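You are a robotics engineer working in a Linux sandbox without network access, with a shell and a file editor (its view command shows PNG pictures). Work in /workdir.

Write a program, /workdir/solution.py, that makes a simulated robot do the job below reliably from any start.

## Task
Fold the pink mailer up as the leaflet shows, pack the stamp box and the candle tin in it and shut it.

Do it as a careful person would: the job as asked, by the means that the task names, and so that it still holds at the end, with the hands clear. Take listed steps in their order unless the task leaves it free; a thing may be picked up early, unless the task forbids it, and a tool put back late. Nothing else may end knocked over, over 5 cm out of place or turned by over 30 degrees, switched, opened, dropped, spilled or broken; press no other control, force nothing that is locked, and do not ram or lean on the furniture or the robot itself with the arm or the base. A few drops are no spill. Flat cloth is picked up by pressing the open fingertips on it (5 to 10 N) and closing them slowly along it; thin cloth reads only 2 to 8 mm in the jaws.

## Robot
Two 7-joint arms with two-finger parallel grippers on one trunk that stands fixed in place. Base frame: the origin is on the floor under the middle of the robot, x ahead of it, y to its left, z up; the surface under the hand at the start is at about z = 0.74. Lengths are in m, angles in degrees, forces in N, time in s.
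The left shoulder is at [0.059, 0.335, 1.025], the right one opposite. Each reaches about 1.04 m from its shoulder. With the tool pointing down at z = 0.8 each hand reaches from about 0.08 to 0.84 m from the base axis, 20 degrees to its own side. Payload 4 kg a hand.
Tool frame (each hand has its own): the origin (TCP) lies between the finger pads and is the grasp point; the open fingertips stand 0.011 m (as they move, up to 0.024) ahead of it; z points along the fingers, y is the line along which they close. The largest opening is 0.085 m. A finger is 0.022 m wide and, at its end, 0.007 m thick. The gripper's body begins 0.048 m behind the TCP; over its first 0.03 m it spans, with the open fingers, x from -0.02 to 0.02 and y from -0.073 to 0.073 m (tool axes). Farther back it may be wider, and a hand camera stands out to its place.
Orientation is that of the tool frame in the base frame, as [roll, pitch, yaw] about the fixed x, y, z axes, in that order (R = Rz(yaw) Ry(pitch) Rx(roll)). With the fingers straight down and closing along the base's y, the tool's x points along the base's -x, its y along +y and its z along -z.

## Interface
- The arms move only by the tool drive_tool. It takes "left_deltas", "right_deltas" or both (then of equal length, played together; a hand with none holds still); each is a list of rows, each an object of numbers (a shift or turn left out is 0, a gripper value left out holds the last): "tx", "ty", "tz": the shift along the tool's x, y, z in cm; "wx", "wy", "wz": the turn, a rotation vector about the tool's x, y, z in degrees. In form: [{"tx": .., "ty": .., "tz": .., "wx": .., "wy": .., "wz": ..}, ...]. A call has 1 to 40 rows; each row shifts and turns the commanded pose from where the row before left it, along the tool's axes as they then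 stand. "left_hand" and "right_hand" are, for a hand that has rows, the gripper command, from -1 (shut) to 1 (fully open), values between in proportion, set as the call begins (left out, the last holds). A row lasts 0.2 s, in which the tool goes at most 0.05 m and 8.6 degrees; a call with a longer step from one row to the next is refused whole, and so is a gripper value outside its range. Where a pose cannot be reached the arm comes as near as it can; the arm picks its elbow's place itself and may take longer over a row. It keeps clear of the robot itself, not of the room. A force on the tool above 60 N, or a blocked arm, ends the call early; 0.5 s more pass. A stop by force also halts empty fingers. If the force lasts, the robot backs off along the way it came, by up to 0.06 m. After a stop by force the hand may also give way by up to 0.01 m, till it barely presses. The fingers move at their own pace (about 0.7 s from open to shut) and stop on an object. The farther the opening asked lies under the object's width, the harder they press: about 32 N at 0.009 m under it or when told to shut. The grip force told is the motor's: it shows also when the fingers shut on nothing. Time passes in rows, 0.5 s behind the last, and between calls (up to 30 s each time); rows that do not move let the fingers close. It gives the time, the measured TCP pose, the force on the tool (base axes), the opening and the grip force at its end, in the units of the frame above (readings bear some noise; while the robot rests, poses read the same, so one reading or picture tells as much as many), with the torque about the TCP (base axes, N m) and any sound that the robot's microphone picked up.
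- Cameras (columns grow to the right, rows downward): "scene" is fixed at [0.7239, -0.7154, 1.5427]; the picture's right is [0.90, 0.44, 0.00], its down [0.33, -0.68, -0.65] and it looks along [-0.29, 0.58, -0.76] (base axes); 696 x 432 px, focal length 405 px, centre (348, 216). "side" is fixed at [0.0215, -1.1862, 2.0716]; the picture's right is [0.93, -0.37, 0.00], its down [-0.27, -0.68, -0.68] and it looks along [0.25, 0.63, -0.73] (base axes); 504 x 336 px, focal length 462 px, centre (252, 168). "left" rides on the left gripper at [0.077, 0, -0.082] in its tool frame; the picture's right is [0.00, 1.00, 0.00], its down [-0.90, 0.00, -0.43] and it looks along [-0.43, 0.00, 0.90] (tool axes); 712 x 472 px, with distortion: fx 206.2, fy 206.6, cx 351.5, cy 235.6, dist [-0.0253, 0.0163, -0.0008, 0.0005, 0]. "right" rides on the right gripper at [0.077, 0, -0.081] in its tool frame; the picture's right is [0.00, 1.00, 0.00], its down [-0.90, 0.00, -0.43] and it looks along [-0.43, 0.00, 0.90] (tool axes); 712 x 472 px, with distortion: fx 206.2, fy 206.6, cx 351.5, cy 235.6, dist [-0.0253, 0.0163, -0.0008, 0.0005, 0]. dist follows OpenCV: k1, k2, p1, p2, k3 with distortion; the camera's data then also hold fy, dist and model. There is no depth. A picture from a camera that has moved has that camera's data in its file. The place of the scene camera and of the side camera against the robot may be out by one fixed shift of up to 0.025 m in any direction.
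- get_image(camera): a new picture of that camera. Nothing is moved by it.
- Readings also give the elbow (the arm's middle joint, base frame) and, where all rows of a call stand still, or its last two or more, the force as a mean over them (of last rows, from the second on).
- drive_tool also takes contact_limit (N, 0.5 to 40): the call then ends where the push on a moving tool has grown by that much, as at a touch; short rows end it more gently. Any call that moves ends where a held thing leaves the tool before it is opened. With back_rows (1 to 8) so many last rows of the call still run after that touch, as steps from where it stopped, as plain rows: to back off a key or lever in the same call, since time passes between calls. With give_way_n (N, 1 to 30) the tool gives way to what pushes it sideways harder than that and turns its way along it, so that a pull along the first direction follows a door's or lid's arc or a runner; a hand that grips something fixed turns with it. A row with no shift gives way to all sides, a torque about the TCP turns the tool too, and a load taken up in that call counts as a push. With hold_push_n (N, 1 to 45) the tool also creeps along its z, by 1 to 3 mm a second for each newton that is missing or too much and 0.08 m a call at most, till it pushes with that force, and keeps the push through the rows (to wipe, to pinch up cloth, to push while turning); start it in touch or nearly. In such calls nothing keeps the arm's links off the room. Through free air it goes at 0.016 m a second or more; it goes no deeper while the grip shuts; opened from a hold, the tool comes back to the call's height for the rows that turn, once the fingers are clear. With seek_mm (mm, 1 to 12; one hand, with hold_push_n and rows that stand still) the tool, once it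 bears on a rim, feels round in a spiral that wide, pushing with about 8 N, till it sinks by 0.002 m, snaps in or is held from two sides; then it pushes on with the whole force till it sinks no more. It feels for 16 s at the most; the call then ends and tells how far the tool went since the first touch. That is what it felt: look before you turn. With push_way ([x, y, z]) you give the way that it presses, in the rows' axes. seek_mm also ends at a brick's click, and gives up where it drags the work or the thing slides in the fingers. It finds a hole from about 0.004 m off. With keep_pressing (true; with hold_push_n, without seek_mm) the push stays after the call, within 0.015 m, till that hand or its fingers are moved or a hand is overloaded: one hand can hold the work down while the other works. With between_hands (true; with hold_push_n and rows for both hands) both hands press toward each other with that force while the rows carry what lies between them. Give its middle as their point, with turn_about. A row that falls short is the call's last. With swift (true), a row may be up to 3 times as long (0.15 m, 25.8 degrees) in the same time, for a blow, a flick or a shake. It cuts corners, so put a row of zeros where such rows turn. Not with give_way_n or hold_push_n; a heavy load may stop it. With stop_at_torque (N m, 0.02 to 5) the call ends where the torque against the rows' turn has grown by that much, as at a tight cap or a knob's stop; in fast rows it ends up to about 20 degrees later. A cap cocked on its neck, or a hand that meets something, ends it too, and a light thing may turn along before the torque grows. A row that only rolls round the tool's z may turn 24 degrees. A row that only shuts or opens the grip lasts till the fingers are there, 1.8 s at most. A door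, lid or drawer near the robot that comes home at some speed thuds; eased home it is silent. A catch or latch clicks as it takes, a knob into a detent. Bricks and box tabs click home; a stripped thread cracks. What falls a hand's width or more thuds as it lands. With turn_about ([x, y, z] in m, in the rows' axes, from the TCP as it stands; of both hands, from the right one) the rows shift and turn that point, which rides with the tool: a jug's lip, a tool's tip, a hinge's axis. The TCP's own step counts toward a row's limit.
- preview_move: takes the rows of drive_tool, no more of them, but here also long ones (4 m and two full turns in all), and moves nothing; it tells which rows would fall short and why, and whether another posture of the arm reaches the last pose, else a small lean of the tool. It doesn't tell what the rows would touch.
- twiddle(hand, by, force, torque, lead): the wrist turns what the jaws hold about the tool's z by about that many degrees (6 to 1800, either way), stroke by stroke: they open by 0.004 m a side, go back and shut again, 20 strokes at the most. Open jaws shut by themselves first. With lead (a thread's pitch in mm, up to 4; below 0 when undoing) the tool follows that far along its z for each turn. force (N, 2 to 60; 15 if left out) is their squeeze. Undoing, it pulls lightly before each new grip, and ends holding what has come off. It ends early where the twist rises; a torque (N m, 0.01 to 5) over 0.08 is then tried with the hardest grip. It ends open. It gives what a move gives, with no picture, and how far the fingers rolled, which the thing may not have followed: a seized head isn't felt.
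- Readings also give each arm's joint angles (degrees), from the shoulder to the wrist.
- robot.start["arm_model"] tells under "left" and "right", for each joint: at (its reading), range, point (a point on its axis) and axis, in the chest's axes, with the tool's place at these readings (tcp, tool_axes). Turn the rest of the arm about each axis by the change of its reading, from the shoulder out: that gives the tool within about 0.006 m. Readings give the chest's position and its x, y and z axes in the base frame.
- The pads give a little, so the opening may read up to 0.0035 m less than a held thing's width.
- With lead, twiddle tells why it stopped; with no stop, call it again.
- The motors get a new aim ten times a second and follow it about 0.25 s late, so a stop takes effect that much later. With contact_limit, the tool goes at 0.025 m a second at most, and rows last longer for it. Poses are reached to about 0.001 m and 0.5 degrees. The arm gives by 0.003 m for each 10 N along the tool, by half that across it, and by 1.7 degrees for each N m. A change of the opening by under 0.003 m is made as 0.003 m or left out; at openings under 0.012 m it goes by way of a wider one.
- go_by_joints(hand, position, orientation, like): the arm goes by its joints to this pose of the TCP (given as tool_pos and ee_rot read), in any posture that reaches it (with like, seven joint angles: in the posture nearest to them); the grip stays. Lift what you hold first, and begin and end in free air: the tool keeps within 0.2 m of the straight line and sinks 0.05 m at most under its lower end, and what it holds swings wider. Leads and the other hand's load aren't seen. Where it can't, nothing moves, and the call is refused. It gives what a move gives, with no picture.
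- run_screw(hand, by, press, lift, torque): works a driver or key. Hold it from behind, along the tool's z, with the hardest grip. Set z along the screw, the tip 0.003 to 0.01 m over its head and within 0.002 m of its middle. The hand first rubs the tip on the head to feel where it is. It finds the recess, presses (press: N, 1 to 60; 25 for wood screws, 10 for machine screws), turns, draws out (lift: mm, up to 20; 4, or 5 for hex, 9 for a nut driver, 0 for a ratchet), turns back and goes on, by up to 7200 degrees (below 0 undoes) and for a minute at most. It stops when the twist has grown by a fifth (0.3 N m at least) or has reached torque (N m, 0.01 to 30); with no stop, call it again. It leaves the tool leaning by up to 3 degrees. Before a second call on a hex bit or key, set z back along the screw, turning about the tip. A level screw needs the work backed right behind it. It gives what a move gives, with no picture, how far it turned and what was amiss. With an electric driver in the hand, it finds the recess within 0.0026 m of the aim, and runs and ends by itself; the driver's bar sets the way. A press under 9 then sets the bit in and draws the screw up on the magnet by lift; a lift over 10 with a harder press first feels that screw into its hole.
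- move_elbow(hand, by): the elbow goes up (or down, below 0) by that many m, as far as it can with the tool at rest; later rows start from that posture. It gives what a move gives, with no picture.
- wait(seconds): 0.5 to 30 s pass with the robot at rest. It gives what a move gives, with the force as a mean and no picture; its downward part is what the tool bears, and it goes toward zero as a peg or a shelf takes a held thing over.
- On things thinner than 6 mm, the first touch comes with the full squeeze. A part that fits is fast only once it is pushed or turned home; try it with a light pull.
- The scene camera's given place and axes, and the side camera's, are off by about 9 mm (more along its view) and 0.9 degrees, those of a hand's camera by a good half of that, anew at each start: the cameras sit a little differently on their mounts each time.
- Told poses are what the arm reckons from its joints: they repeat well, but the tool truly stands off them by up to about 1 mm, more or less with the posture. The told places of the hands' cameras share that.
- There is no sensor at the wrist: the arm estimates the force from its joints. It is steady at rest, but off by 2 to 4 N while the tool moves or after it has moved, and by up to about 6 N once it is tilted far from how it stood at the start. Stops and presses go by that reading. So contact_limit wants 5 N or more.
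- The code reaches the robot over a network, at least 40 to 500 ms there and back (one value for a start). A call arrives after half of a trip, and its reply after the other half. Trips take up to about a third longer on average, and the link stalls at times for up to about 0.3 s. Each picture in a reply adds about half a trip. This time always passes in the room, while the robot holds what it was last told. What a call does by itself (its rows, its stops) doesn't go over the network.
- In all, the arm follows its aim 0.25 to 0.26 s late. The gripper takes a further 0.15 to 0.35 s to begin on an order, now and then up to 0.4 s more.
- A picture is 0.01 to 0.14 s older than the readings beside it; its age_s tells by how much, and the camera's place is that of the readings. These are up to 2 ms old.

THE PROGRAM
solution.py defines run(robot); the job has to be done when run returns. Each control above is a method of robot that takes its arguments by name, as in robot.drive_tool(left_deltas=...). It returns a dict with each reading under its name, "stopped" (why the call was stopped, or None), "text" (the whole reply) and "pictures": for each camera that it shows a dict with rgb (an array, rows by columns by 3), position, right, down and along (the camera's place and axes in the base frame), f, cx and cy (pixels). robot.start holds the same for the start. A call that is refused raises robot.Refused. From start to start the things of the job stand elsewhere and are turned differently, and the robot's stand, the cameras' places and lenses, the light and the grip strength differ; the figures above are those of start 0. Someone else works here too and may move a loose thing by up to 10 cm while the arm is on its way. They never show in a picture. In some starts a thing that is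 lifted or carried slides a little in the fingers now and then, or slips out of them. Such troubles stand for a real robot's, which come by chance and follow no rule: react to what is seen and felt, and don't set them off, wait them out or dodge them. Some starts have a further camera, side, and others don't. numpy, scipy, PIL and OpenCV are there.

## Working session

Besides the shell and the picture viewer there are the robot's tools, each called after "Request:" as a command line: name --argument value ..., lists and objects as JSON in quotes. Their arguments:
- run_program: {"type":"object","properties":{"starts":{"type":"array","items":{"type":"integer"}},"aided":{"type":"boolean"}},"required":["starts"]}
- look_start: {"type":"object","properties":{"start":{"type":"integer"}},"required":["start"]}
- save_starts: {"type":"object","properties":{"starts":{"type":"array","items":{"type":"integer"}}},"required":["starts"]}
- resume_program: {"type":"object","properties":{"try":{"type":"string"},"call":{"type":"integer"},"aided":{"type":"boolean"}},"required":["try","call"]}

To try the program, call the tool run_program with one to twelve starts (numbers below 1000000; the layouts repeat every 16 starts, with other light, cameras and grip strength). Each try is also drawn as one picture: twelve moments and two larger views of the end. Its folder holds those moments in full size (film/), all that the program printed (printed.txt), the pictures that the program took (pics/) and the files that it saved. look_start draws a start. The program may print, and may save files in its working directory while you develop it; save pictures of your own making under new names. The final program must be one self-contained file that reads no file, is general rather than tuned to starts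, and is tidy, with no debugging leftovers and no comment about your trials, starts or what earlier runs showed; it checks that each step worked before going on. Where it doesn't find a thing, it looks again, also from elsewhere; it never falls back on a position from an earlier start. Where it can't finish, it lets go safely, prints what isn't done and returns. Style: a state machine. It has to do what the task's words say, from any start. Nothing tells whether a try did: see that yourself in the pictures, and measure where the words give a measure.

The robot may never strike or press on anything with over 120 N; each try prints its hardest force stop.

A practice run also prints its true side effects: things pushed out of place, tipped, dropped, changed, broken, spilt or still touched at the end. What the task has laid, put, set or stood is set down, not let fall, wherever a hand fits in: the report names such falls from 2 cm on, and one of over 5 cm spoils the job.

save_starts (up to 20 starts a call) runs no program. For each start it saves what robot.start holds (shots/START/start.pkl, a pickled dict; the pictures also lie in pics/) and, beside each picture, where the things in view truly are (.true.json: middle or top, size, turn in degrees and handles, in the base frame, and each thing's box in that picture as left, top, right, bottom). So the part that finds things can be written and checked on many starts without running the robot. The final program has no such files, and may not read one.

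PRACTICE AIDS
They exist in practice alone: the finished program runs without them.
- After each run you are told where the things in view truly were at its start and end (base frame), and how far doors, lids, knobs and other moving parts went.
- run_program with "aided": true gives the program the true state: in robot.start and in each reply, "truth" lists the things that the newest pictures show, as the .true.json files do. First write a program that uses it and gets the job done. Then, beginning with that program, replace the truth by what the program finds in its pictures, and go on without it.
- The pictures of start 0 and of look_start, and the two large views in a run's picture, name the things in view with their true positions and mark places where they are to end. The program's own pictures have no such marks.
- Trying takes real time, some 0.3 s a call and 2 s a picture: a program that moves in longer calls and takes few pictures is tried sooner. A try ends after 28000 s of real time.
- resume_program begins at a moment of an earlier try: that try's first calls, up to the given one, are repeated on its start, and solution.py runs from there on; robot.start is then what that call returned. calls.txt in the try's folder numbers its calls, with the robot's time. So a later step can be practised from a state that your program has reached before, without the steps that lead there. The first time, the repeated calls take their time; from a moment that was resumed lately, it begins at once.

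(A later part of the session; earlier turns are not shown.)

Request:
run_program --starts '[108,109,110,111,112,122,113,116,120]' --aided true

```text
start 108: the program ran to its end; ended at 1133 s after 516 calls; force stops 0; side effects: order box left roll is still touched; picture: runs/045_start108/film.png
truly, at the start (base frame, m): pink mailer middle [0.508, 0.009, 0.741], turned -149.0 degrees; stamp box middle [0.369, -0.367, 0.751], turned -92.0 degrees; pink mailer inside top [0.51, 0.005, 0.743], turned -149.0 degrees; candle tin middle [0.455, 0.3, 0.753], turned -69.0 degrees; pink mailer right lid wing middle [0.503, -0.186, 0.741], turned to 0.0 degrees (shut 90.0, open 0.0); pink mailer tuck flap middle [0.633, -0.199, 0.741], turned to -0.0 degrees (shut 90.0, open 0.0); pink mailer lid middle [0.593, -0.132, 0.741], turned to -0.0 degrees (shut 90.0, open 0.0); pink mailer right back ear middle [0.454, -0.119, 0.741], turned to 0.0 degrees (shut 90.0, open 0.0); pink mailer back wall middle [0.551, -0.063, 0.741], turned to -0.0 degrees (shut 90.0, open 0.0); pink mailer front wall middle [0.466, 0.08, 0.741], turned to 0.0 degrees (shut 90.0, open 0.0); pink mailer left front ear middle [0.563, 0.136, 0.741], turned to -0.0 degrees (shut 90.0, open 0.0); pink mailer right outer wall middle [0.401, -0.056, 0.741], turned to -0.0 degrees (shut 90.0, open 0.0); pink mailer right wall top middle [0.371, -0.074, 0.741], turned to -0.0 degrees (shut 90.0, open 0.0); pink mailer left lid wing middle [0.683, -0.078, 0.741], turned to 0.0 degrees (shut 90.0, open 0.0); pink mailer right inner wall middle [0.342, -0.091, 0.741], turned to -0.0 degrees (shut 90.0, open 0.0); pink mailer right front ear middle [0.37, 0.021, 0.741], turned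 to -0.0 degrees (shut 90.0, open 0.0)
truly, at the end (base frame, m): pink mailer middle [0.503, 0.011, 0.742], turned -84.0 degrees; stamp box middle [0.501, -0.425, 0.751], turned -92.0 degrees; pink mailer inside top [0.507, 0.011, 0.743], turned -84.0 degrees; candle tin middle [0.501, 0.425, 0.753], turned -70.0 degrees; pink mailer left wall top middle [0.485, 0.17, 0.741], turned to 0.0 degrees (shut 90.0, open 0.0); pink mailer left inner wall middle [0.482, 0.198, 0.759], turned to 33.8 degrees (shut 90.0, open 0.0); pink mailer left outer wall middle [0.489, 0.135, 0.741], turned to -0.0 degrees (shut 90.0, open 0.0); pink mailer left front ear middle [0.461, 0.096, 0.774], turned to 91.1 degrees (shut 90.0, open 0.0); pink mailer left back ear middle [0.523, 0.102, 0.772], turned to 93.8 degrees (shut 90.0, open 0.0); pink mailer left lid wing middle [0.544, 0.121, 0.854], turned to 0.2 degrees (shut 90.0, open 0.0); pink mailer front wall middle [0.448, 0.005, 0.773], turned to 83.4 degrees (shut 90.0, open 0.0); pink mailer back wall middle [0.555, 0.017, 0.773], turned to 88.2 degrees (shut 90.0, open 0.0); pink mailer lid middle [0.556, 0.017, 0.854], turned to 1.5 degrees (shut 90.0, open 0.0); pink mailer right lid wing middle [0.568, -0.088, 0.854], turned to 0.1 degrees (shut 90.0, open 0.0); pink mailer tuck flap middle [0.556, 0.017, 0.932], turned to 0.8 degrees (shut 90.0, open 0.0); pink mailer right front ear middle [0.481, -0.082, 0.774], turned to 91.8 degrees (shut 90.0, open 0.0)
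truly, parts that move: pink mailer right lid wing turns from 90 (shut) to 0 (open) degrees: 0 at the start, 0 to 0.1 on the way, 0.1 at the end; pink mailer tuck flap turns from 90 (shut) to 0 (open) degrees: -0 at the start, -49.2 to 92.3 on the way, 0.8 at the end; pink mailer lid turns from 90 (shut) to 0 (open) degrees: -0 at the start, -0 to 5.4 on the way, 1.5 at the end; pink mailer right back ear turns from 90 (shut) to 0 (open) degrees: 0 at the start, -28.2 to 153 on the way, 90.5 at the end; pink mailer back wall turns from 90 (shut) to 0 (open) degrees: -0 at the start, -0 to 148.4 on the way, 88.2 at the end; pink mailer front wall turns from 90 (shut) to 0 (open) degrees: 0 at the start, 0 to 140.6 on the way, 83.4 at the end; pink mailer left front ear turns from 90 (shut) to 0 (open) degrees: -0 at the start, -8.6 to 154.3 on the way, 91.1 at the end; pink mailer right outer wall turns from 90 (shut) to 0 (open) degrees: -0 at the start, -0 to -0 on the way, 0 at the end

start 109: the program ran to its end; ended at 1624 s after 742 calls; force stops 0; side effects: none; picture: runs/045_start109/film.png
truly, at the start (base frame, m): pink mailer middle [0.468, -0.052, 0.741], turned -43.0 degrees; stamp box middle [0.495, -0.313, 0.751], turned -150.0 degrees; pink mailer inside top [0.471, -0.049, 0.743], turned -43.0 degrees; candle tin middle [0.462, 0.191, 0.753], turned 72.0 degrees; pink mailer left back ear middle [0.441, 0.084, 0.741], turned to 0.0 degrees (shut 90.0, open 0.0); pink mailer left lid wing middle [0.502, 0.14, 0.741], turned to 0.0 degrees (shut 90.0, open 0.0); pink mailer left outer wall middle [0.376, 0.033, 0.741], turned to -0.0 degrees (shut 90.0, open 0.0); pink mailer left wall top middle [0.351, 0.056, 0.741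], turned to -0.0 degrees (shut 90.0, open 0.0); pink mailer right front ear middle [0.495, -0.188, 0.741], turned to -0.0 degrees (shut 90.0, open 0.0); pink mailer back wall middle [0.525, 0.009, 0.741], turned to -0.0 degrees (shut 90.0, open 0.0); pink mailer left inner wall middle [0.326, 0.079, 0.741], turned to -0.0 degrees (shut 90.0, open 0.0); pink mailer lid middle [0.58, 0.069, 0.741], turned to -0.0 degrees (shut 90.0, open 0.0); pink mailer left front ear middle [0.33, -0.036, 0.741], turned to -0.0 degrees (shut 90.0, open 0.0); pink mailer tuck flap middle [0.632, 0.126, 0.741], turned to -0.0 degrees (shut 90.0, open 0.0); pink mailer front wall middle [0.412, -0.113, 0.741], turned to 0.0 degrees (shut 90.0, open 0.0); pink mailer right wall top middle [0.585, -0.161, 0.741], turned to -0.0 degrees (shut 90.0, open 0.0)
truly, at the end (base frame, m): pink mailer middle [0.486, -0.006, 0.741], turned -90.0 degrees; stamp box middle [0.491, -0.056, 0.754], turned 0.0 degrees; pink mailer inside top [0.49, -0.006, 0.743], turned -90.0 degrees; candle tin middle [0.494, 0.013, 0.756], turned 73.0 degrees; pink mailer left wall top middle [0.486, 0.084, 0.804], turned to 91.9 degrees (shut 90.0, open 0.0); pink mailer right wall top middle [0.487, -0.096, 0.805], turned to 89.8 degrees (shut 90.0, open 0.0); pink mailer left lid wing middle [0.487, 0.074, 0.779], turned to 93.2 degrees (shut 90.0, open 0.0); pink mailer left outer wall middle [0.486, 0.087, 0.773], turned to 89.6 degrees (shut 90.0, open 0.0); pink mailer left front ear middle [0.456, 0.084, 0.772], turned to 89.4 degrees (shut 90.0, open 0.0); pink mailer right lid wing middle [0.488, -0.087, 0.779], turned to 93.5 degrees (shut 90.0, open 0.0); pink mailer right outer wall middle [0.487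, -0.1, 0.773], turned to 89.6 degrees (shut 90.0, open 0.0); pink mailer left inner wall middle [0.486, 0.08, 0.774], turned to 87.5 degrees (shut 90.0, open 0.0); pink mailer right front ear middle [0.458, -0.097, 0.772], turned to 89.5 degrees (shut 90.0, open 0.0); pink mailer right inner wall middle [0.487, -0.093, 0.774], turned to 89.5 degrees (shut 90.0, open 0.0); pink mailer left back ear middle [0.514, 0.084, 0.771], turned to 89.5 degrees (shut 90.0, open 0.0); pink mailer right back ear middle [0.515, -0.096, 0.771], turned to 89.5 degrees (shut 90.0, open 0.0)
truly, parts that move: pink mailer left back ear turns from 90 (shut) to 0 (open) degrees: 0 at the start, -31.8 to 154.4 on the way, 89.5 at the end; pink mailer left lid wing turns from 90 (shut) to 0 (open) degrees: 0 at the start, 0 to 156.5 on the way, 93.2 at the end; pink mailer left outer wall turns from 90 (shut) to 0 (open) degrees: -0 at the start, -2.4 to 90.5 on the way, 89.6 at the end; pink mailer left wall top turns from 90 (shut) to 0 (open) degrees: -0 at the start, -3.4 to 94.2 on the way, 91.9 at the end; pink mailer right front ear turns from 90 (shut) to 0 (open) degrees: -0 at the start, -28.9 to 155.3 on the way, 89.5 at the end; pink mailer back wall turns from 90 (shut) to 0 (open) degrees: -0 at the start, -0 to 149.3 on the way, 91.1 at the end; pink mailer left inner wall turns from 90 (shut) to 0 (open) degrees: -0 at the start, -0.1 to 139.4 on the way, 87.5 at the end; pink mailer lid turns from 90 (shut) to 0 (open) degrees: -0 at the start, -0.9 to 91.4 on the way, 91.4 at the end

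start 110: the program ran to its end; ended at 1585 s after 729 calls; force stops 0; side effects: none; picture: runs/045_start110/film.png
truly, at the start (base frame, m): pink mailer middle [0.47, -0.011, 0.741], turned 0.0 degrees; stamp box middle [0.434, -0.289, 0.751], turned 23.0 degrees; pink mailer inside top [0.47, -0.007, 0.743], turned 0.0 degrees; candle tin middle [0.383, 0.423, 0.753], turned -175.0 degrees; pink mailer front wall middle [0.47, -0.094, 0.741], turned to 0.0 degrees (shut 90.0, open 0.0); pink mailer tuck flap middle [0.472, 0.231, 0.741], turned to -0.0 degrees (shut 90.0, open 0.0); pink mailer right front ear middle [0.582, -0.094, 0.741], turned to -0.0 degrees (shut 90.0, open 0.0); pink mailer lid middle [0.471, 0.153, 0.741], turned to -0.0 degrees (shut 90.0, open 0.0); pink mailer right lid wing middle [0.576, 0.152, 0.741], turned to 0.0 degrees (shut 90.0, open 0.0); pink mailer left front ear middle [0.357, -0.092, 0.741], turned to -0.0 degrees (shut 90.0, open 0.0); pink mailer left lid wing middle [0.366, 0.154, 0.741], turned to 0.0 degrees (shut 90.0, open 0.0); pink mailer back wall middle [0.471, 0.072, 0.741], turned to -0.0 degrees (shut 90.0, open 0.0); pink mailer right outer wall middle [0.595, -0.012, 0.741], turned to -0.0 degrees (shut 90.0, open 0.0); pink mailer right wall top middle [0.63, -0.012, 0.741], turned to -0.0 degrees (shut 90.0, open 0.0); pink mailer right back ear middle [0.583, 0.069, 0.741], turned to 0.0 degrees (shut 90.0, open 0.0); pink mailer left back ear middle [0.358, 0.071, 0.741], turned to 0.0 degrees (shut 90.0, open 0.0)
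truly, at the end (base frame, m): pink mailer middle [0.486, -0.007, 0.741], turned -91.0 degrees; stamp box middle [0.492, -0.056, 0.754], turned -1.0 degrees; pink mailer inside top [0.49, -0.007, 0.743], turned -91.0 degrees; candle tin middle [0.491, 0.012, 0.756], turned -174.0 degrees; pink mailer left wall top middle [0.487, 0.083, 0.804], turned to 92.2 degrees (shut 90.0, open 0.0); pink mailer right wall top middle [0.485, -0.097, 0.805], turned to 90.2 degrees (shut 90.0, open 0.0); pink mailer left lid wing middle [0.488, 0.074, 0.779], turned to 92.3 degrees (shut 90.0, open 0.0); pink mailer right lid wing middle [0.486, -0.088, 0.779], turned to 91.9 degrees (shut 90.0, open 0.0); pink mailer left outer wall middle [0.487, 0.087, 0.773], turned to 89.6 degrees (shut 90.0, open 0.0); pink mailer right outer wall middle [0.485, -0.1, 0.773], turned to 89.6 degrees (shut 90.0, open 0.0); pink mailer left front ear middle [0.458, 0.084, 0.772], turned to 89.4 degrees (shut 90.0, open 0.0); pink mailer right front ear middle [0.455, -0.097, 0.772], turned to 89.5 degrees (shut 90.0, open 0.0); pink mailer left inner wall middle [0.487, 0.08, 0.774], turned to 87.1 degrees (shut 90.0, open 0.0); pink mailer right inner wall middle [0.485, -0.093, 0.774], turned to 89.2 degrees (shut 90.0, open 0.0); pink mailer left back ear middle [0.515, 0.083, 0.771], turned to 89.5 degrees (shut 90.0, open 0.0); pink mailer right back ear middle [0.513, -0.097, 0.771], turned to 89.5 degrees (shut 90.0, open 0.0)
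truly, parts that move: pink mailer front wall turns from 90 (shut) to 0 (open) degrees: 0 at the start, 0 to 148.5 on the way, 89.3 at the end; pink mailer tuck flap turns from 90 (shut) to 0 (open) degrees: -0 at the start, -49.1 to 111.5 on the way, 88.1 at the end; pink mailer right front ear turns from 90 (shut) to 0 (open) degrees: -0 at the start, -27.8 to 155.6 on the way, 89.5 at the end; pink mailer lid turns from 90 (shut) to 0 (open) degrees: -0 at the start, -0.5 to 91.5 on the way, 91.5 at the end; pink mailer right lid wing turns from 90 (shut) to 0 (open) degrees: 0 at the start, -2.2 to 154.5 on the way, 91.9 at the end; pink mailer left front ear turns from 90 (shut) to 0 (open) degrees: -0 at the start, -27.8 to 158.2 on the way, 89.4 at the end; pink mailer left lid wing turns from 90 (shut) to 0 (open) degrees: 0 at the start, 0 to 155.1 on the way, 92.3 at the end; pink mailer back wall turns from 90 (shut) to 0 (open) degrees: -0 at the start, -0 to 149.3 on the way, 91 at the end

start 111: the program ran to its end; ended at 1661 s after 737 calls; force stops 2, the hardest at 71 N; side effects: none; picture: runs/045_start111/film.png
truly, at the start (base frame, m): pink mailer middle [0.576, -0.045, 0.741], turned 25.0 degrees; stamp box middle [0.468, -0.396, 0.751], turned -66.0 degrees; pink mailer inside top [0.575, -0.041, 0.743], turned 25.0 degrees; candle tin middle [0.496, 0.386, 0.753], turned -145.0 degrees; pink mailer lid middle [0.507, 0.104, 0.741], turned to -0.0 degrees (shut 90.0, open 0.0); pink mailer tuck flap middle [0.475, 0.175, 0.741], turned to -0.0 degrees (shut 90.0, open 0.0); pink mailer right lid wing middle [0.603, 0.148, 0.741], turned to 0.0 degrees (shut 90.0, open 0.0); pink mailer back wall middle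 [0.541, 0.031, 0.741], turned to -0.0 degrees (shut 90.0, open 0.0); pink mailer left lid wing middle [0.412, 0.06, 0.741], turned to 0.0 degrees (shut 90.0, open 0.0); pink mailer right back ear middle [0.644, 0.076, 0.741], turned to 0.0 degrees (shut 90.0, open 0.0); pink mailer left front ear middle [0.509, -0.166, 0.741], turned to -0.0 degrees (shut 90.0, open 0.0); pink mailer left back ear middle [0.44, -0.018, 0.741], turned to 0.0 degrees (shut 90.0, open 0.0); pink mailer left inner wall middle [0.401, -0.126, 0.741], turned to -0.0 degrees (shut 90.0, open 0.0); pink mailer left wall top middle [0.431, -0.112, 0.741], turned to -0.0 degrees (shut 90.0, open 0.0); pink mailer left outer wall middle [0.463, -0.097, 0.741], turned to -0.0 degrees (shut 90.0, open 0.0); pink mailer right outer wall middle [0.69, 0.008, 0.741], turned to -0.0 degrees (shut 90.0, open 0.0)
truly, at the end (base frame, m): pink mailer middle [0.487, 0.0, 0.741], turned -91.0 degrees; stamp box middle [0.492, -0.049, 0.754], turned -2.0 degrees; pink mailer inside top [0.491, 0.0, 0.743], turned -91.0 degrees; candle tin middle [0.493, 0.019, 0.756], turned -145.0 degrees; pink mailer left wall top middle [0.489, 0.09, 0.804], turned to 93.5 degrees (shut 90.0, open 0.0); pink mailer right wall top middle [0.486, -0.09, 0.804], turned to 93.5 degrees (shut 90.0, open 0.0); pink mailer left lid wing middle [0.49, 0.081, 0.78], turned to 93.1 degrees (shut 90.0, open 0.0); pink mailer right lid wing middle [0.487, -0.081, 0.78], turned to 93.8 degrees (shut 90.0, open 0.0); pink mailer left outer wall middle [0.489, 0.093, 0.773], turned to 89.6 degrees (shut 90.0, open 0.0); pink mailer left front ear middle [0.459, 0.09, 0.772], turned to 89.4 degrees (shut 90.0, open 0.0); pink mailer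 right outer wall middle [0.486, -0.094, 0.773], turned to 89.6 degrees (shut 90.0, open 0.0); pink mailer right front ear middle [0.457, -0.09, 0.772], turned to 89.5 degrees (shut 90.0, open 0.0); pink mailer left inner wall middle [0.489, 0.086, 0.773], turned to 85.8 degrees (shut 90.0, open 0.0); pink mailer right inner wall middle [0.486, -0.087, 0.773], turned to 85.9 degrees (shut 90.0, open 0.0); pink mailer left back ear middle [0.517, 0.09, 0.771], turned to 89.5 degrees (shut 90.0, open 0.0); pink mailer right back ear middle [0.514, -0.091, 0.771], turned to 89.5 degrees (shut 90.0, open 0.0)
truly, parts that move: pink mailer lid turns from 90 (shut) to 0 (open) degrees: -0 at the start, -1.5 to 90.5 on the way, 90.5 at the end; pink mailer tuck flap turns from 90 (shut) to 0 (open) degrees: -0 at the start, -49.3 to 111.6 on the way, 89.1 at the end; pink mailer right lid wing turns from 90 (shut) to 0 (open) degrees: 0 at the start, -2.6 to 157.4 on the way, 93.8 at the end; pink mailer back wall turns from 90 (shut) to 0 (open) degrees: -0 at the start, -0 to 148.3 on the way, 91.1 at the end; pink mailer left lid wing turns from 90 (shut) to 0 (open) degrees: 0 at the start, 0 to 156.1 on the way, 93.1 at the end; pink mailer right back ear turns from 90 (shut) to 0 (open) degrees: 0 at the start, -27.8 to 154.3 on the way, 89.5 at the end; pink mailer left front ear turns from 90 (shut) to 0 (open) degrees: -0 at the start, -29.2 to 154.5 on the way, 89.4 at the end; pink mailer left back ear turns from 90 (shut) to 0 (open) degrees: 0 at the start, -27.8 to 154.7 on the way, 89.5 at the end

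start 112: the program ran to its end; ended at 1434 s after 720 calls; force stops 1, the hardest at 66 N; side effects: none; picture: runs/045_start112/film.png
truly, at the start (base frame, m): pink mailer middle [0.541, -0.041, 0.741], turned -126.0 degrees; stamp box middle [0.538, -0.492, 0.751], turned 23.0 degrees; pink mailer inside top [0.544, -0.044, 0.743], turned -126.0 degrees; candle tin middle [0.422, 0.251, 0.753], turned 154.0 degrees; pink mailer left front ear middle [0.541, 0.098, 0.741], turned to -0.0 degrees (shut 90.0, open 0.0); pink mailer left outer wall middle [0.614, 0.06, 0.741], turned to -0.0 degrees (shut 90.0, open 0.0); pink mailer left wall top middle [0.635, 0.088, 0.741], turned to -0.0 degrees (shut 90.0, open 0.0); pink mailer left inner wall middle [0.655, 0.115, 0.741], turned to -0.0 degrees (shut 90.0, open 0.0); pink mailer front wall middle [0.474, 0.007, 0.741], turned to 0.0 degrees (shut 90.0, open 0.0); pink mailer left back ear middle [0.673, 0.001, 0.741], turned to 0.0 degrees (shut 90.0, open 0.0); pink mailer back wall middle [0.608, -0.09, 0.741], turned to -0.0 degrees (shut 90.0, open 0.0); pink mailer right front ear middle [0.408, -0.084, 0.741], turned to -0.0 degrees (shut 90.0, open 0.0); pink mailer right inner wall middle [0.426, -0.198, 0.741], turned to -0.0 degrees (shut 90.0, open 0.0); pink mailer right back ear middle [0.54, -0.18, 0.741], turned to 0.0 degrees (shut 90.0, open 0.0); pink mailer right lid wing middle [0.611, -0.223, 0.741], turned to 0.0 degrees (shut 90.0, open 0.0); pink mailer right wall top middle [0.446, -0.17, 0.741], turned to -0.0 degrees (shut 90.0, open 0.0)
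truly, at the end (base frame, m): pink mailer middle [0.488, -0.007, 0.741], turned -91.0 degrees; stamp box middle [0.495, -0.056, 0.754], turned 0.0 degrees; pink mailer inside top [0.492, -0.007, 0.743], turned -91.0 degrees; candle tin middle [0.493, 0.011, 0.756], turned 155.0 degrees; pink mailer left wall top middle [0.488, 0.083, 0.804], turned to 93.5 degrees (shut 90.0, open 0.0); pink mailer right wall top middle [0.487, -0.097, 0.804], turned to 93.5 degrees (shut 90.0, open 0.0); pink mailer right lid wing middle [0.488, -0.088, 0.779], turned to 91.6 degrees (shut 90.0, open 0.0); pink mailer left lid wing middle [0.49, 0.074, 0.779], turned to 93.2 degrees (shut 90.0, open 0.0); pink mailer left outer wall middle [0.488, 0.087, 0.773], turned to 89.6 degrees (shut 90.0, open 0.0); pink mailer right outer wall middle [0.487, -0.1, 0.773], turned to 89.6 degrees (shut 90.0, open 0.0); pink mailer left front ear middle [0.459, 0.083, 0.772], turned to 89.4 degrees (shut 90.0, open 0.0); pink mailer right front ear middle [0.457, -0.097, 0.772], turned to 89.4 degrees (shut 90.0, open 0.0); pink mailer left inner wall middle [0.488, 0.079, 0.773], turned to 85.8 degrees (shut 90.0, open 0.0); pink mailer right inner wall middle [0.487, -0.093, 0.773], turned to 85.9 degrees (shut 90.0, open 0.0); pink mailer right back ear middle [0.515, -0.097, 0.771], turned to 89.5 degrees (shut 90.0, open 0.0); pink mailer left back ear middle [0.517, 0.083, 0.771], turned to 89.5 degrees (shut 90.0, open 0.0)
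truly, parts that move: pink mailer left front ear turns from 90 (shut) to 0 (open) degrees: -0 at the start, -38.4 to 157.3 on the way, 89.4 at the end; pink mailer left outer wall turns from 90 (shut) to 0 (open) degrees: -0 at the start, -1 to 90.5 on the way, 89.6 at the end; pink mailer left wall top turns from 90 (shut) to 0 (open) degrees: -0 at the start, -3.6 to 94.9 on the way, 93.5 at the end; pink mailer left inner wall turns from 90 (shut) to 0 (open) degrees: -0 at the start, -0.1 to 139.8 on the way, 85.8 at the end; pink mailer front wall turns from 90 (shut) to 0 (open) degrees: 0 at the start, 0 to 151.2 on the way, 89.3 at the end; pink mailer left back ear turns from 90 (shut) to 0 (open) degrees: 0 at the start, -30.1 to 152.5 on the way, 89.5 at the end; pink mailer back wall turns from 90 (shut) to 0 (open) degrees: -0 at the start, -0 to 148.9 on the way, 91.1 at the end; pink mailer right front ear turns from 90 (shut) to 0 (open) degrees: -0 at the start, -38.4 to 155.5 on the way, 89.4 at the end

start 122: the program ran to its end; ended at 1429 s after 708 calls; force stops 0; side effects: none; picture: runs/045_start122/film.png
truly, at the start (base frame, m): pink mailer middle [0.397, 0.057, 0.741], turned -50.0 degrees; stamp box middle [0.273, -0.226, 0.751], turned -96.0 degrees; pink mailer inside top [0.4, 0.06, 0.743], turned -50.0 degrees; candle tin middle [0.365, 0.283, 0.753], turned 39.0 degrees; pink mailer right inner wall middle [0.521, -0.092, 0.741], turned to -0.0 degrees (shut 90.0, open 0.0); pink mailer right wall top middle [0.499, -0.066, 0.741], turned to -0.0 degrees (shut 90.0, open 0.0); pink mailer left lid wing middle [0.456, 0.243, 0.741], turned to 0.0 degrees (shut 90.0, open 0.0); pink mailer right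 outer wall middle [0.477, -0.039, 0.741], turned to -0.0 degrees (shut 90.0, open 0.0); pink mailer right front ear middle [0.406, -0.081, 0.741], turned to -0.0 degrees (shut 90.0, open 0.0); pink mailer lid middle [0.523, 0.163, 0.741], turned to -0.0 degrees (shut 90.0, open 0.0); pink mailer left back ear middle [0.387, 0.196, 0.741], turned to 0.0 degrees (shut 90.0, open 0.0); pink mailer tuck flap middle [0.583, 0.212, 0.741], turned to -0.0 degrees (shut 90.0, open 0.0); pink mailer right back ear middle [0.531, 0.023, 0.741], turned to 0.0 degrees (shut 90.0, open 0.0); pink mailer back wall middle [0.46, 0.111, 0.741], turned to -0.0 degrees (shut 90.0, open 0.0); pink mailer left outer wall middle [0.317, 0.153, 0.741], turned to -0.0 degrees (shut 90.0, open 0.0); pink mailer left wall top middle [0.294, 0.18, 0.741], turned to -0.0 degrees (shut 90.0, open 0.0)
truly, at the end (base frame, m): pink mailer middle [0.481, -0.005, 0.741], turned -92.0 degrees; stamp box middle [0.485, -0.054, 0.754], turned -3.0 degrees; pink mailer inside top [0.485, -0.005, 0.743], turned -92.0 degrees; candle tin middle [0.487, 0.013, 0.756], turned 40.0 degrees; pink mailer left wall top middle [0.484, 0.085, 0.804], turned to 91.5 degrees (shut 90.0, open 0.0); pink mailer right wall top middle [0.478, -0.095, 0.805], turned to 90.3 degrees (shut 90.0, open 0.0); pink mailer left lid wing middle [0.485, 0.076, 0.779], turned to 91.6 degrees (shut 90.0, open 0.0); pink mailer right lid wing middle [0.48, -0.086, 0.779], turned to 91.8 degrees (shut 90.0, open 0.0); pink mailer left outer wall middle [0.484, 0.088, 0.773], turned to 89.6 degrees (shut 90.0, open 0.0); pink mailer left front ear middle [0.455, 0.086, 0.772], turned to 89.4 degrees (shut 90.0, open 0.0); pink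 mailer right outer wall middle [0.478, -0.099, 0.773], turned to 89.6 degrees (shut 90.0, open 0.0); pink mailer right front ear middle [0.449, -0.094, 0.772], turned to 89.4 degrees (shut 90.0, open 0.0); pink mailer left inner wall middle [0.484, 0.081, 0.774], turned to 87.8 degrees (shut 90.0, open 0.0); pink mailer right inner wall middle [0.479, -0.091, 0.774], turned to 89.1 degrees (shut 90.0, open 0.0); pink mailer left back ear middle [0.512, 0.084, 0.771], turned to 89.5 degrees (shut 90.0, open 0.0); pink mailer right back ear middle [0.507, -0.096, 0.771], turned to 89.5 degrees (shut 90.0, open 0.0)
truly, parts that move: pink mailer right inner wall turns from 90 (shut) to 0 (open) degrees: -0 at the start, -0.1 to 139.8 on the way, 89.1 at the end; pink mailer right wall top turns from 90 (shut) to 0 (open) degrees: -0 at the start, -3.4 to 94.2 on the way, 90.3 at the end; pink mailer left lid wing turns from 90 (shut) to 0 (open) degrees: 0 at the start, 0 to 154.2 on the way, 91.6 at the end; pink mailer right outer wall turns from 90 (shut) to 0 (open) degrees: -0 at the start, -0 to 90.5 on the way, 89.6 at the end; pink mailer right front ear turns from 90 (shut) to 0 (open) degrees: -0 at the start, -28.1 to 157.4 on the way, 89.4 at the end; pink mailer lid turns from 90 (shut) to 0 (open) degrees: -0 at the start, -0.4 to 91.3 on the way, 91.3 at the end; pink mailer left back ear turns from 90 (shut) to 0 (open) degrees: 0 at the start, -33.1 to 155.3 on the way, 89.5 at the end; pink mailer tuck flap turns from 90 (shut) to 0 (open) degrees: -0 at the start, -49.2 to 111.8 on the way, 88.3 at the end

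start 113: the program ran to its end; ended at 1480 s after 724 calls; force stops 0; side effects: none; picture: runs/045_start113/film.png
truly, at the start (base frame, m): pink mailer middle [0.435, -0.005, 0.741], turned -168.0 degrees; stamp box middle [0.44, -0.518, 0.751], turned 160.0 degrees; pink mailer inside top [0.436, -0.009, 0.743], turned -168.0 degrees; candle tin middle [0.352, 0.172, 0.753], turned -23.0 degrees; pink mailer left front ear middle [0.528, 0.098, 0.741], turned to -0.0 degrees (shut 90.0, open 0.0); pink mailer left outer wall middle [0.557, 0.021, 0.741], turned to -0.0 degrees (shut 90.0, open 0.0); pink mailer left wall top middle [0.591, 0.028, 0.741], turned to -0.0 degrees (shut 90.0, open 0.0); pink mailer left inner wall middle [0.624, 0.035, 0.741], turned to -0.0 degrees (shut 90.0, open 0.0); pink mailer tuck flap middle [0.485, -0.242, 0.741], turned to -0.0 degrees (shut 90.0, open 0.0); pink mailer front wall middle [0.418, 0.076, 0.741], turned to 0.0 degrees (shut 90.0, open 0.0); pink mailer lid middle [0.469, -0.166, 0.741], turned to -0.0 degrees (shut 90.0, open 0.0); pink mailer left back ear middle [0.562, -0.062, 0.741], turned to 0.0 degrees (shut 90.0, open 0.0); pink mailer right lid wing middle [0.366, -0.188, 0.741], turned to 0.0 degrees (shut 90.0, open 0.0); pink mailer left lid wing middle [0.572, -0.144, 0.741], turned to 0.0 degrees (shut 90.0, open 0.0); pink mailer back wall middle [0.452, -0.086, 0.741], turned to -0.0 degrees (shut 90.0, open 0.0); leaflet middle [0.815, 0.012, 0.873], turned -84.0 degrees
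truly, at the end (base frame, m): pink mailer middle [0.488, -0.007, 0.741], turned -90.0 degrees; stamp box middle [0.491, -0.056, 0.754], turned 179.0 degrees; pink mailer inside top [0.492, -0.007, 0.743], turned -90.0 degrees; candle tin middle [0.494, 0.012, 0.756], turned -19.0 degrees; pink mailer left wall top middle [0.487, 0.084, 0.804], turned to 92.5 degrees (shut 90.0, open 0.0); pink mailer right wall top middle [0.488, -0.097, 0.804], turned to 91.0 degrees (shut 90.0, open 0.0); pink mailer left lid wing middle [0.489, 0.075, 0.779], turned to 92.0 degrees (shut 90.0, open 0.0); pink mailer right lid wing middle [0.49, -0.088, 0.779], turned to 92.2 degrees (shut 90.0, open 0.0); pink mailer left outer wall middle [0.487, 0.087, 0.773], turned to 89.6 degrees (shut 90.0, open 0.0); pink mailer left front ear middle [0.458, 0.083, 0.772], turned to 89.4 degrees (shut 90.0, open 0.0); pink mailer right outer wall middle [0.488, -0.1, 0.773], turned to 89.6 degrees (shut 90.0, open 0.0); pink mailer right front ear middle [0.459, -0.097, 0.772], turned to 89.4 degrees (shut 90.0, open 0.0); pink mailer left inner wall middle [0.487, 0.08, 0.774], turned to 86.8 degrees (shut 90.0, open 0.0); pink mailer right inner wall middle [0.488, -0.093, 0.774], turned to 88.4 degrees (shut 90.0, open 0.0); pink mailer left back ear middle [0.516, 0.084, 0.771], turned to 89.5 degrees (shut 90.0, open 0.0); pink mailer right back ear middle [0.517, -0.097, 0.771], turned to 89.5 degrees (shut 90.0, open 0.0)
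truly, parts that move: pink mailer left front ear turns from 90 (shut) to 0 (open) degrees: -0 at the start, -32.3 to 155.2 on the way, 89.4 at the end; pink mailer left outer wall turns from 90 (shut) to 0 (open) degrees: -0 at the start, -2.9 to 90.5 on the way, 89.6 at the end; pink mailer left wall top turns from 90 (shut) to 0 (open) degrees: -0 at the start, -3.3 to 94.2 on the way, 92.5 at the end; pink mailer left inner wall turns from 90 (shut) to 0 (open) degrees: -0 at the start, -0.1 to 140.1 on the way, 86.8 at the end; pink mailer tuck flap turns from 90 (shut) to 0 (open) degrees: -0 at the start, -49.7 to 113.5 on the way, 88.1 at the end; pink mailer front wall turns from 90 (shut) to 0 (open) degrees: 0 at the start, 0 to 149.7 on the way, 89.2 at the end; pink mailer lid turns from 90 (shut) to 0 (open) degrees: -0 at the start, -0.8 to 91.4 on the way, 91.4 at the end; pink mailer left back ear turns from 90 (shut) to 0 (open) degrees: 0 at the start, -32.3 to 155.9 on the way, 89.5 at the end

start 116: the program ran to its end; ended at 1442 s after 704 calls; force stops 0; side effects: none; picture: runs/045_start116/film.png
truly, at the start (base frame, m): pink mailer middle [0.443, -0.052, 0.741], turned -134.0 degrees; stamp box middle [0.534, -0.404, 0.751], turned -114.0 degrees; pink mailer inside top [0.446, -0.055, 0.743], turned -134.0 degrees; candle tin middle [0.364, 0.223, 0.753], turned -179.0 degrees; pink mailer right lid wing middle [0.488, -0.242, 0.741], turned to 0.0 degrees (shut 90.0, open 0.0); pink mailer left wall top middle [0.555, 0.062, 0.741], turned to -0.0 degrees (shut 90.0, open 0.0); pink mailer left inner wall middle [0.578, 0.087, 0.741], turned to -0.0 degrees (shut 90.0, open 0.0); pink mailer left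 outer wall middle [0.53, 0.037, 0.741], turned to -0.0 degrees (shut 90.0, open 0.0); pink mailer right back ear middle [0.423, -0.19, 0.741], turned to 0.0 degrees (shut 90.0, open 0.0); pink mailer left front ear middle [0.463, 0.085, 0.741], turned to -0.0 degrees (shut 90.0, open 0.0); pink mailer lid middle [0.561, -0.167, 0.741], turned to -0.0 degrees (shut 90.0, open 0.0); pink mailer tuck flap middle [0.617, -0.221, 0.741], turned to -0.0 degrees (shut 90.0, open 0.0); pink mailer left back ear middle [0.58, -0.028, 0.741], turned to 0.0 degrees (shut 90.0, open 0.0); pink mailer back wall middle [0.503, -0.11, 0.741], turned to -0.0 degrees (shut 90.0, open 0.0); pink mailer right outer wall middle [0.356, -0.142, 0.741], turned to -0.0 degrees (shut 90.0, open 0.0); pink mailer right wall top middle [0.332, -0.167, 0.741], turned to -0.0 degrees (shut 90.0, open 0.0)
truly, at the end (base frame, m): pink mailer middle [0.489, -0.009, 0.741], turned -90.0 degrees; stamp box middle [0.494, -0.059, 0.754], turned -1.0 degrees; pink mailer inside top [0.493, -0.009, 0.743], turned -90.0 degrees; candle tin middle [0.495, 0.009, 0.756], turned -179.0 degrees; pink mailer left wall top middle [0.489, 0.082, 0.804], turned to 93.2 degrees (shut 90.0, open 0.0); pink mailer right wall top middle [0.489, -0.099, 0.804], turned to 91.2 degrees (shut 90.0, open 0.0); pink mailer left lid wing middle [0.491, 0.072, 0.779], turned to 93.7 degrees (shut 90.0, open 0.0); pink mailer left outer wall middle [0.489, 0.085, 0.773], turned to 89.6 degrees (shut 90.0, open 0.0); pink mailer left front ear middle [0.46, 0.081, 0.772], turned to 89.4 degrees (shut 90.0, open 0.0); pink mailer right lid wing middle [0.491, -0.09, 0.779], turned to 92.0 degrees (shut 90.0, open 0.0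); pink mailer left inner wall middle [0.489, 0.078, 0.773], turned to 86.1 degrees (shut 90.0, open 0.0); pink mailer right outer wall middle [0.489, -0.102, 0.773], turned to 89.6 degrees (shut 90.0, open 0.0); pink mailer right front ear middle [0.46, -0.099, 0.772], turned to 89.5 degrees (shut 90.0, open 0.0); pink mailer right inner wall middle [0.489, -0.095, 0.774], turned to 88.1 degrees (shut 90.0, open 0.0); pink mailer left back ear middle [0.517, 0.081, 0.771], turned to 89.5 degrees (shut 90.0, open 0.0); pink mailer right back ear middle [0.518, -0.099, 0.771], turned to 89.5 degrees (shut 90.0, open 0.0)
truly, parts that move: pink mailer right lid wing turns from 90 (shut) to 0 (open) degrees: 0 at the start, -1.8 to 154.8 on the way, 92 at the end; pink mailer left wall top turns from 90 (shut) to 0 (open) degrees: -0 at the start, -3.4 to 94.5 on the way, 93.2 at the end; pink mailer left inner wall turns from 90 (shut) to 0 (open) degrees: -0 at the start, -0.1 to 140.4 on the way, 86.1 at the end; pink mailer left outer wall turns from 90 (shut) to 0 (open) degrees: -0 at the start, -2 to 90.5 on the way, 89.6 at the end; pink mailer right back ear turns from 90 (shut) to 0 (open) degrees: 0 at the start, -35.1 to 152.9 on the way, 89.5 at the end; pink mailer left front ear turns from 90 (shut) to 0 (open) degrees: -0 at the start, -29.3 to 157.3 on the way, 89.4 at the end; pink mailer lid turns from 90 (shut) to 0 (open) degrees: -0 at the start, -0.1 to 91.5 on the way, 91.5 at the end; pink mailer tuck flap turns from 90 (shut) to 0 (open) degrees: -0 at the start, -49.5 to 111.2 on the way, 88.1 at the end

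start 120: the program ran to its end; ended at 1651 s after 872 calls; force stops 0; side effects: none; picture: runs/045_start120/film.png
truly, at the start (base frame, m): pink mailer middle [0.417, -0.086, 0.741], turned -106.0 degrees; stamp box middle [0.545, -0.42, 0.751], turned -84.0 degrees; pink mailer inside top [0.421, -0.087, 0.743], turned -106.0 degrees; candle tin middle [0.482, 0.219, 0.753], turned 98.0 degrees; pink mailer right lid wing middle [0.545, -0.233, 0.741], turned to 0.0 degrees (shut 90.0, open 0.0); pink mailer left inner wall middle [0.472, 0.1, 0.741], turned to -0.0 degrees (shut 90.0, open 0.0); pink mailer left wall top middle [0.462, 0.067, 0.741], turned to -0.0 degrees (shut 90.0, open 0.0); pink mailer right back ear middle [0.464, -0.217, 0.741], turned to 0.0 degrees (shut 90.0, open 0.0); pink mailer left outer wall middle [0.453, 0.034, 0.741], turned to -0.0 degrees (shut 90.0, open 0.0); pink mailer left front ear middle [0.371, 0.045, 0.741], turned to -0.0 degrees (shut 90.0, open 0.0); pink mailer right inner wall middle [0.363, -0.272, 0.741], turned to -0.0 degrees (shut 90.0, open 0.0); pink mailer right wall top middle [0.372, -0.24, 0.741], turned to -0.0 degrees (shut 90.0, open 0.0); pink mailer left back ear middle [0.527, -0.001, 0.741], turned to 0.0 degrees (shut 90.0, open 0.0); pink mailer right outer wall middle [0.382, -0.206, 0.741], turned to -0.0 degrees (shut 90.0, open 0.0); pink mailer lid middle [0.575, -0.133, 0.741], turned to -0.0 degrees (shut 90.0, open 0.0); pink mailer tuck flap middle [0.65, -0.154, 0.741], turned to -0.0 degrees (shut 90.0, open 0.0)
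truly, at the end (base frame, m): pink mailer middle [0.489, -0.004, 0.741], turned -89.0 degrees; pink mailer inside top [0.493, -0.003, 0.743], turned -89.0 degrees; candle tin middle [0.496, 0.016, 0.756], turned 103.0 degrees; pink mailer right wall top middle [0.491, -0.094, 0.804], turned to 92.1 degrees (shut 90.0, open 0.0); pink mailer left wall top middle [0.487, 0.087, 0.804], turned to 93.0 degrees (shut 90.0, open 0.0); pink mailer left lid wing middle [0.489, 0.078, 0.779], turned to 91.7 degrees (shut 90.0, open 0.0); pink mailer right lid wing middle [0.493, -0.084, 0.779], turned to 93.5 degrees (shut 90.0, open 0.0); pink mailer right outer wall middle [0.492, -0.097, 0.773], turned to 89.6 degrees (shut 90.0, open 0.0); pink mailer left outer wall middle [0.487, 0.09, 0.773], turned to 89.6 degrees (shut 90.0, open 0.0); pink mailer right front ear middle [0.462, -0.094, 0.772], turned to 89.4 degrees (shut 90.0, open 0.0); pink mailer left front ear middle [0.458, 0.086, 0.772], turned to 89.4 degrees (shut 90.0, open 0.0); pink mailer right inner wall middle [0.491, -0.09, 0.774], turned to 87.2 degrees (shut 90.0, open 0.0); pink mailer left inner wall middle [0.487, 0.083, 0.773], turned to 86.3 degrees (shut 90.0, open 0.0); pink mailer right back ear middle [0.52, -0.093, 0.771], turned to 89.5 degrees (shut 90.0, open 0.0); pink mailer left back ear middle [0.515, 0.087, 0.771], turned to 89.5 degrees (shut 90.0, open 0.0); pink mailer lid middle [0.49, -0.004, 0.802], turned to 91.3 degrees (shut 90.0, open 0.0)
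truly, parts that move: pink mailer right lid wing turns from 90 (shut) to 0 (open) degrees: 0 at the start, -2.4 to 157 on the way, 93.5 at the end; pink mailer left inner wall turns from 90 (shut) to 0 (open) degrees: -0 at the start, -0 to 140.1 on the way, 86.3 at the end; pink mailer left wall top turns from 90 (shut) to 0 (open) degrees: -0 at the start, -3.3 to 94.4 on the way, 93 at the end; pink mailer right back ear turns from 90 (shut) to 0 (open) degrees: 0 at the start, -31.9 to 156.5 on the way, 89.5 at the end; pink mailer left outer wall turns from 90 (shut) to 0 (open) degrees: -0 at the start, -0.7 to 90.5 on the way, 89.6 at the end; pink mailer left front ear turns from 90 (shut) to 0 (open) degrees: -0 at the start, -27.8 to 154.5 on the way, 89.4 at the end; pink mailer right inner wall turns from 90 (shut) to 0 (open) degrees: -0 at the start, -0.1 to 138.3 on the way, 87.2 at the end; pink mailer right wall top turns from 90 (shut) to 0 (open) degrees: -0 at the start, -3.5 to 94.2 on the way, 92.1 at the end
```

```bash
cd /workdir; dev/s 045 | sed 's/lfe=.*ro=[^ ]* //'
```

```text
== 045_start108: table 252.0 736.0 740.1865814883005 at 508,8,-149.2 err 0,-1,-0.2
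[474] 1040s 15 straighten the walls
[488] 3 (614, 635) at 502,10,-83.7 err -1,-1,0.3 F=83/83 B=88/88 lfe=93/91 rfe=92/92 lbe=94/94 rbe=89 li=37/34 ri=30
NOT REACHED
[488] 1069s 15 straighten the walls
[502] 3 (615, 640) at 502,10,-83.7 err -1,-1,0.3 F=83/83 B=88/88 lfe=93/91 rfe=92/92 lbe=95/94 rbe=89 li=37/34 ri=31
NOT REACHED
[502] 1101s 15 straighten the walls
[516] 3 (608, 634) at 502,10,-83.7 err -1,-1,0.3 F=83/83 B=88/88 lfe=93/91 rfe=92/92 lbe=94/94 rbe=89 li=37/34 ri=31
NOT REACHED
GAVE UP
== 045_start109: table 304.0 732.0 738.1816500967947 at 468,-53,-42.7 err 0,-1,0.3
[411] 821s 12 fold the left front ear
[422] TROUBLE2 go_by_joints was refused: it found no way there; nothing moved
[663] 1433s 25 fold the left wing
[695] 1 (43, 43) FAILED at 488,-8,-89.8 err 1,-1,-0.8 F=87/90 B=89/90 T=59/60 lt=90 rt=90/91 li=90/88 ri=90/89 lw=92/93 rw=92/94
ALL DONE 1623.0 at 487,-7,-89.5 err 1,-1,0.5 F=88 B=89 Lid=133 T=92 lt=90/92 rt=90/90 li=90/88 ri=90/90 lw=129/93! rw=93/94
== 045_start110: table 252.0 740.0 738.9028021972584 at 470,-12,-0.3 err -0,-1,-0.3
ALL DONE 1584.7 at 486,-7,-90.9 err -0,-0,0.1 F=89 B=90 Lid=132 T=92 lt=90/92 rt=90/90 li=90/87 ri=90/89 lw=139/92! rw=91/92
== 045_start111: table 300.0 800.0 739.7690889406504 at 576,-45,24.7 err -0,-0,-0.3
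[490] 1086s 17 roll the right side wall
[509] TROUBLE stopped in row 1 (right hand): the force on the tool passed its limit at 60 N (the readings are from after the stop); the commanded pose is now the measured one
[545] 1215s 19 roll the left side wall
[563] TROUBLE stopped in row 1 (left hand): the force on the tool passed its limit at 71 N (the readings are from after the stop); the commanded pose is now the measured one
ALL DONE 1660.8 at 487,0,-91.1 err 0,0,-0.1 F=88 B=89 Lid=132 T=92 lt=90/94 rt=90/94 li=90/86 ri=90/86 lw=93/93 rw=93/94
== 045_start112: table 352.0 792.0 738.3207212336845 at 541,-42,-126.0 err -0,-1,-0.
[534] 1046s 19 roll the left side wall
[548] TROUBLE stopped in row 1 (left hand): the force on the tool passed its limit at 66 N (the readings are from after the stop); the commanded pose is now the measured one
ALL DONE 1434.3 at 488,-8,-90.5 err -0,-1,0.5 F=88 B=90 Lid=132 T=92 lt=90/94 rt=90/94 li=90/86 ri=90/86 lw=92/93 rw=91/92
== 045_start113: table 252.0 704.0 738.7169601630602 at 435,-5,-168.0 err -0,-0,-0.0
ALL DONE 1479.7 at 488,-7,-89.8 err 0,0,0.2 F=89 B=90 Lid=128 T=92 lt=90/92 rt=90/91 li=90/87 ri=90/88 lw=90/92 rw=90/92
== 045_start116: table 248.0 700.0 738.9789313910638 at 441,-53,-134.4 err -2,-1,-0.
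ALL DONE 1442.1 at 488,-9,-90.5 err -1,0,-0.5 F=89 B=90 Lid=128 T=92 lt=90/93 rt=90/91 li=90/86 ri=90/88 lw=93/94 rw=92/92
== 045_start120: table 300.0 716.0 739.1496428863641 at 418,-86,-106.3 err 1,-0,-0.3
[208] 370s 7 lift the flap
[282] TROUBLE the fingers keep slipping off the edge
[305] 6 (1376, 1454) at 355,-39,-90.9 err 1,-0,0.1 F=43/43 T=20 li=34/34 ri=31/34
NOT REACHED
[305] 500s 7 lift the flap
[355] TROUBLE the fingers keep slipping off the edge
[378] 6 (1382, 1453) at 355,-36,-90.7 err 1,-0,0.3 F=43/43 T=24 li=34/34 ri=31/34
NOT REACHED
[378] 606s 7 lift the flap
[427] TROUBLE the fingers keep slipping off the edge
ALL DONE 1650.5 at 490,-3,-88.6 err 1,1,0.4 F=89 B=89 Lid=129/91! T=92 lt=90/93 rt=90/92 li=90/86 ri=90/87 lw=91/92 rw=92/94
== 045_start122: table 200.0 676.0 739.5957567124133 at 397,57,-50.2 err -0,-0,-0.2
[662] 1334s 26 shut the lid
[683] 1 (50, 50) FAILED at 481,-6,-91.5 err 0,-1,0.5 F=88/90 B=89/90 T=59/60 lt=90/92 rt=90/90 li=90 ri=90/89 lw=91/92 rw=92/92
ALL DONE 1428.8 at 482,-5,-91.8 err 1,-0,0.2 F=89 B=89 Lid=133 T=92 lt=90/92 rt=90/90 li=90/88 ri=90/89 lw=92/92 rw=91/92
```

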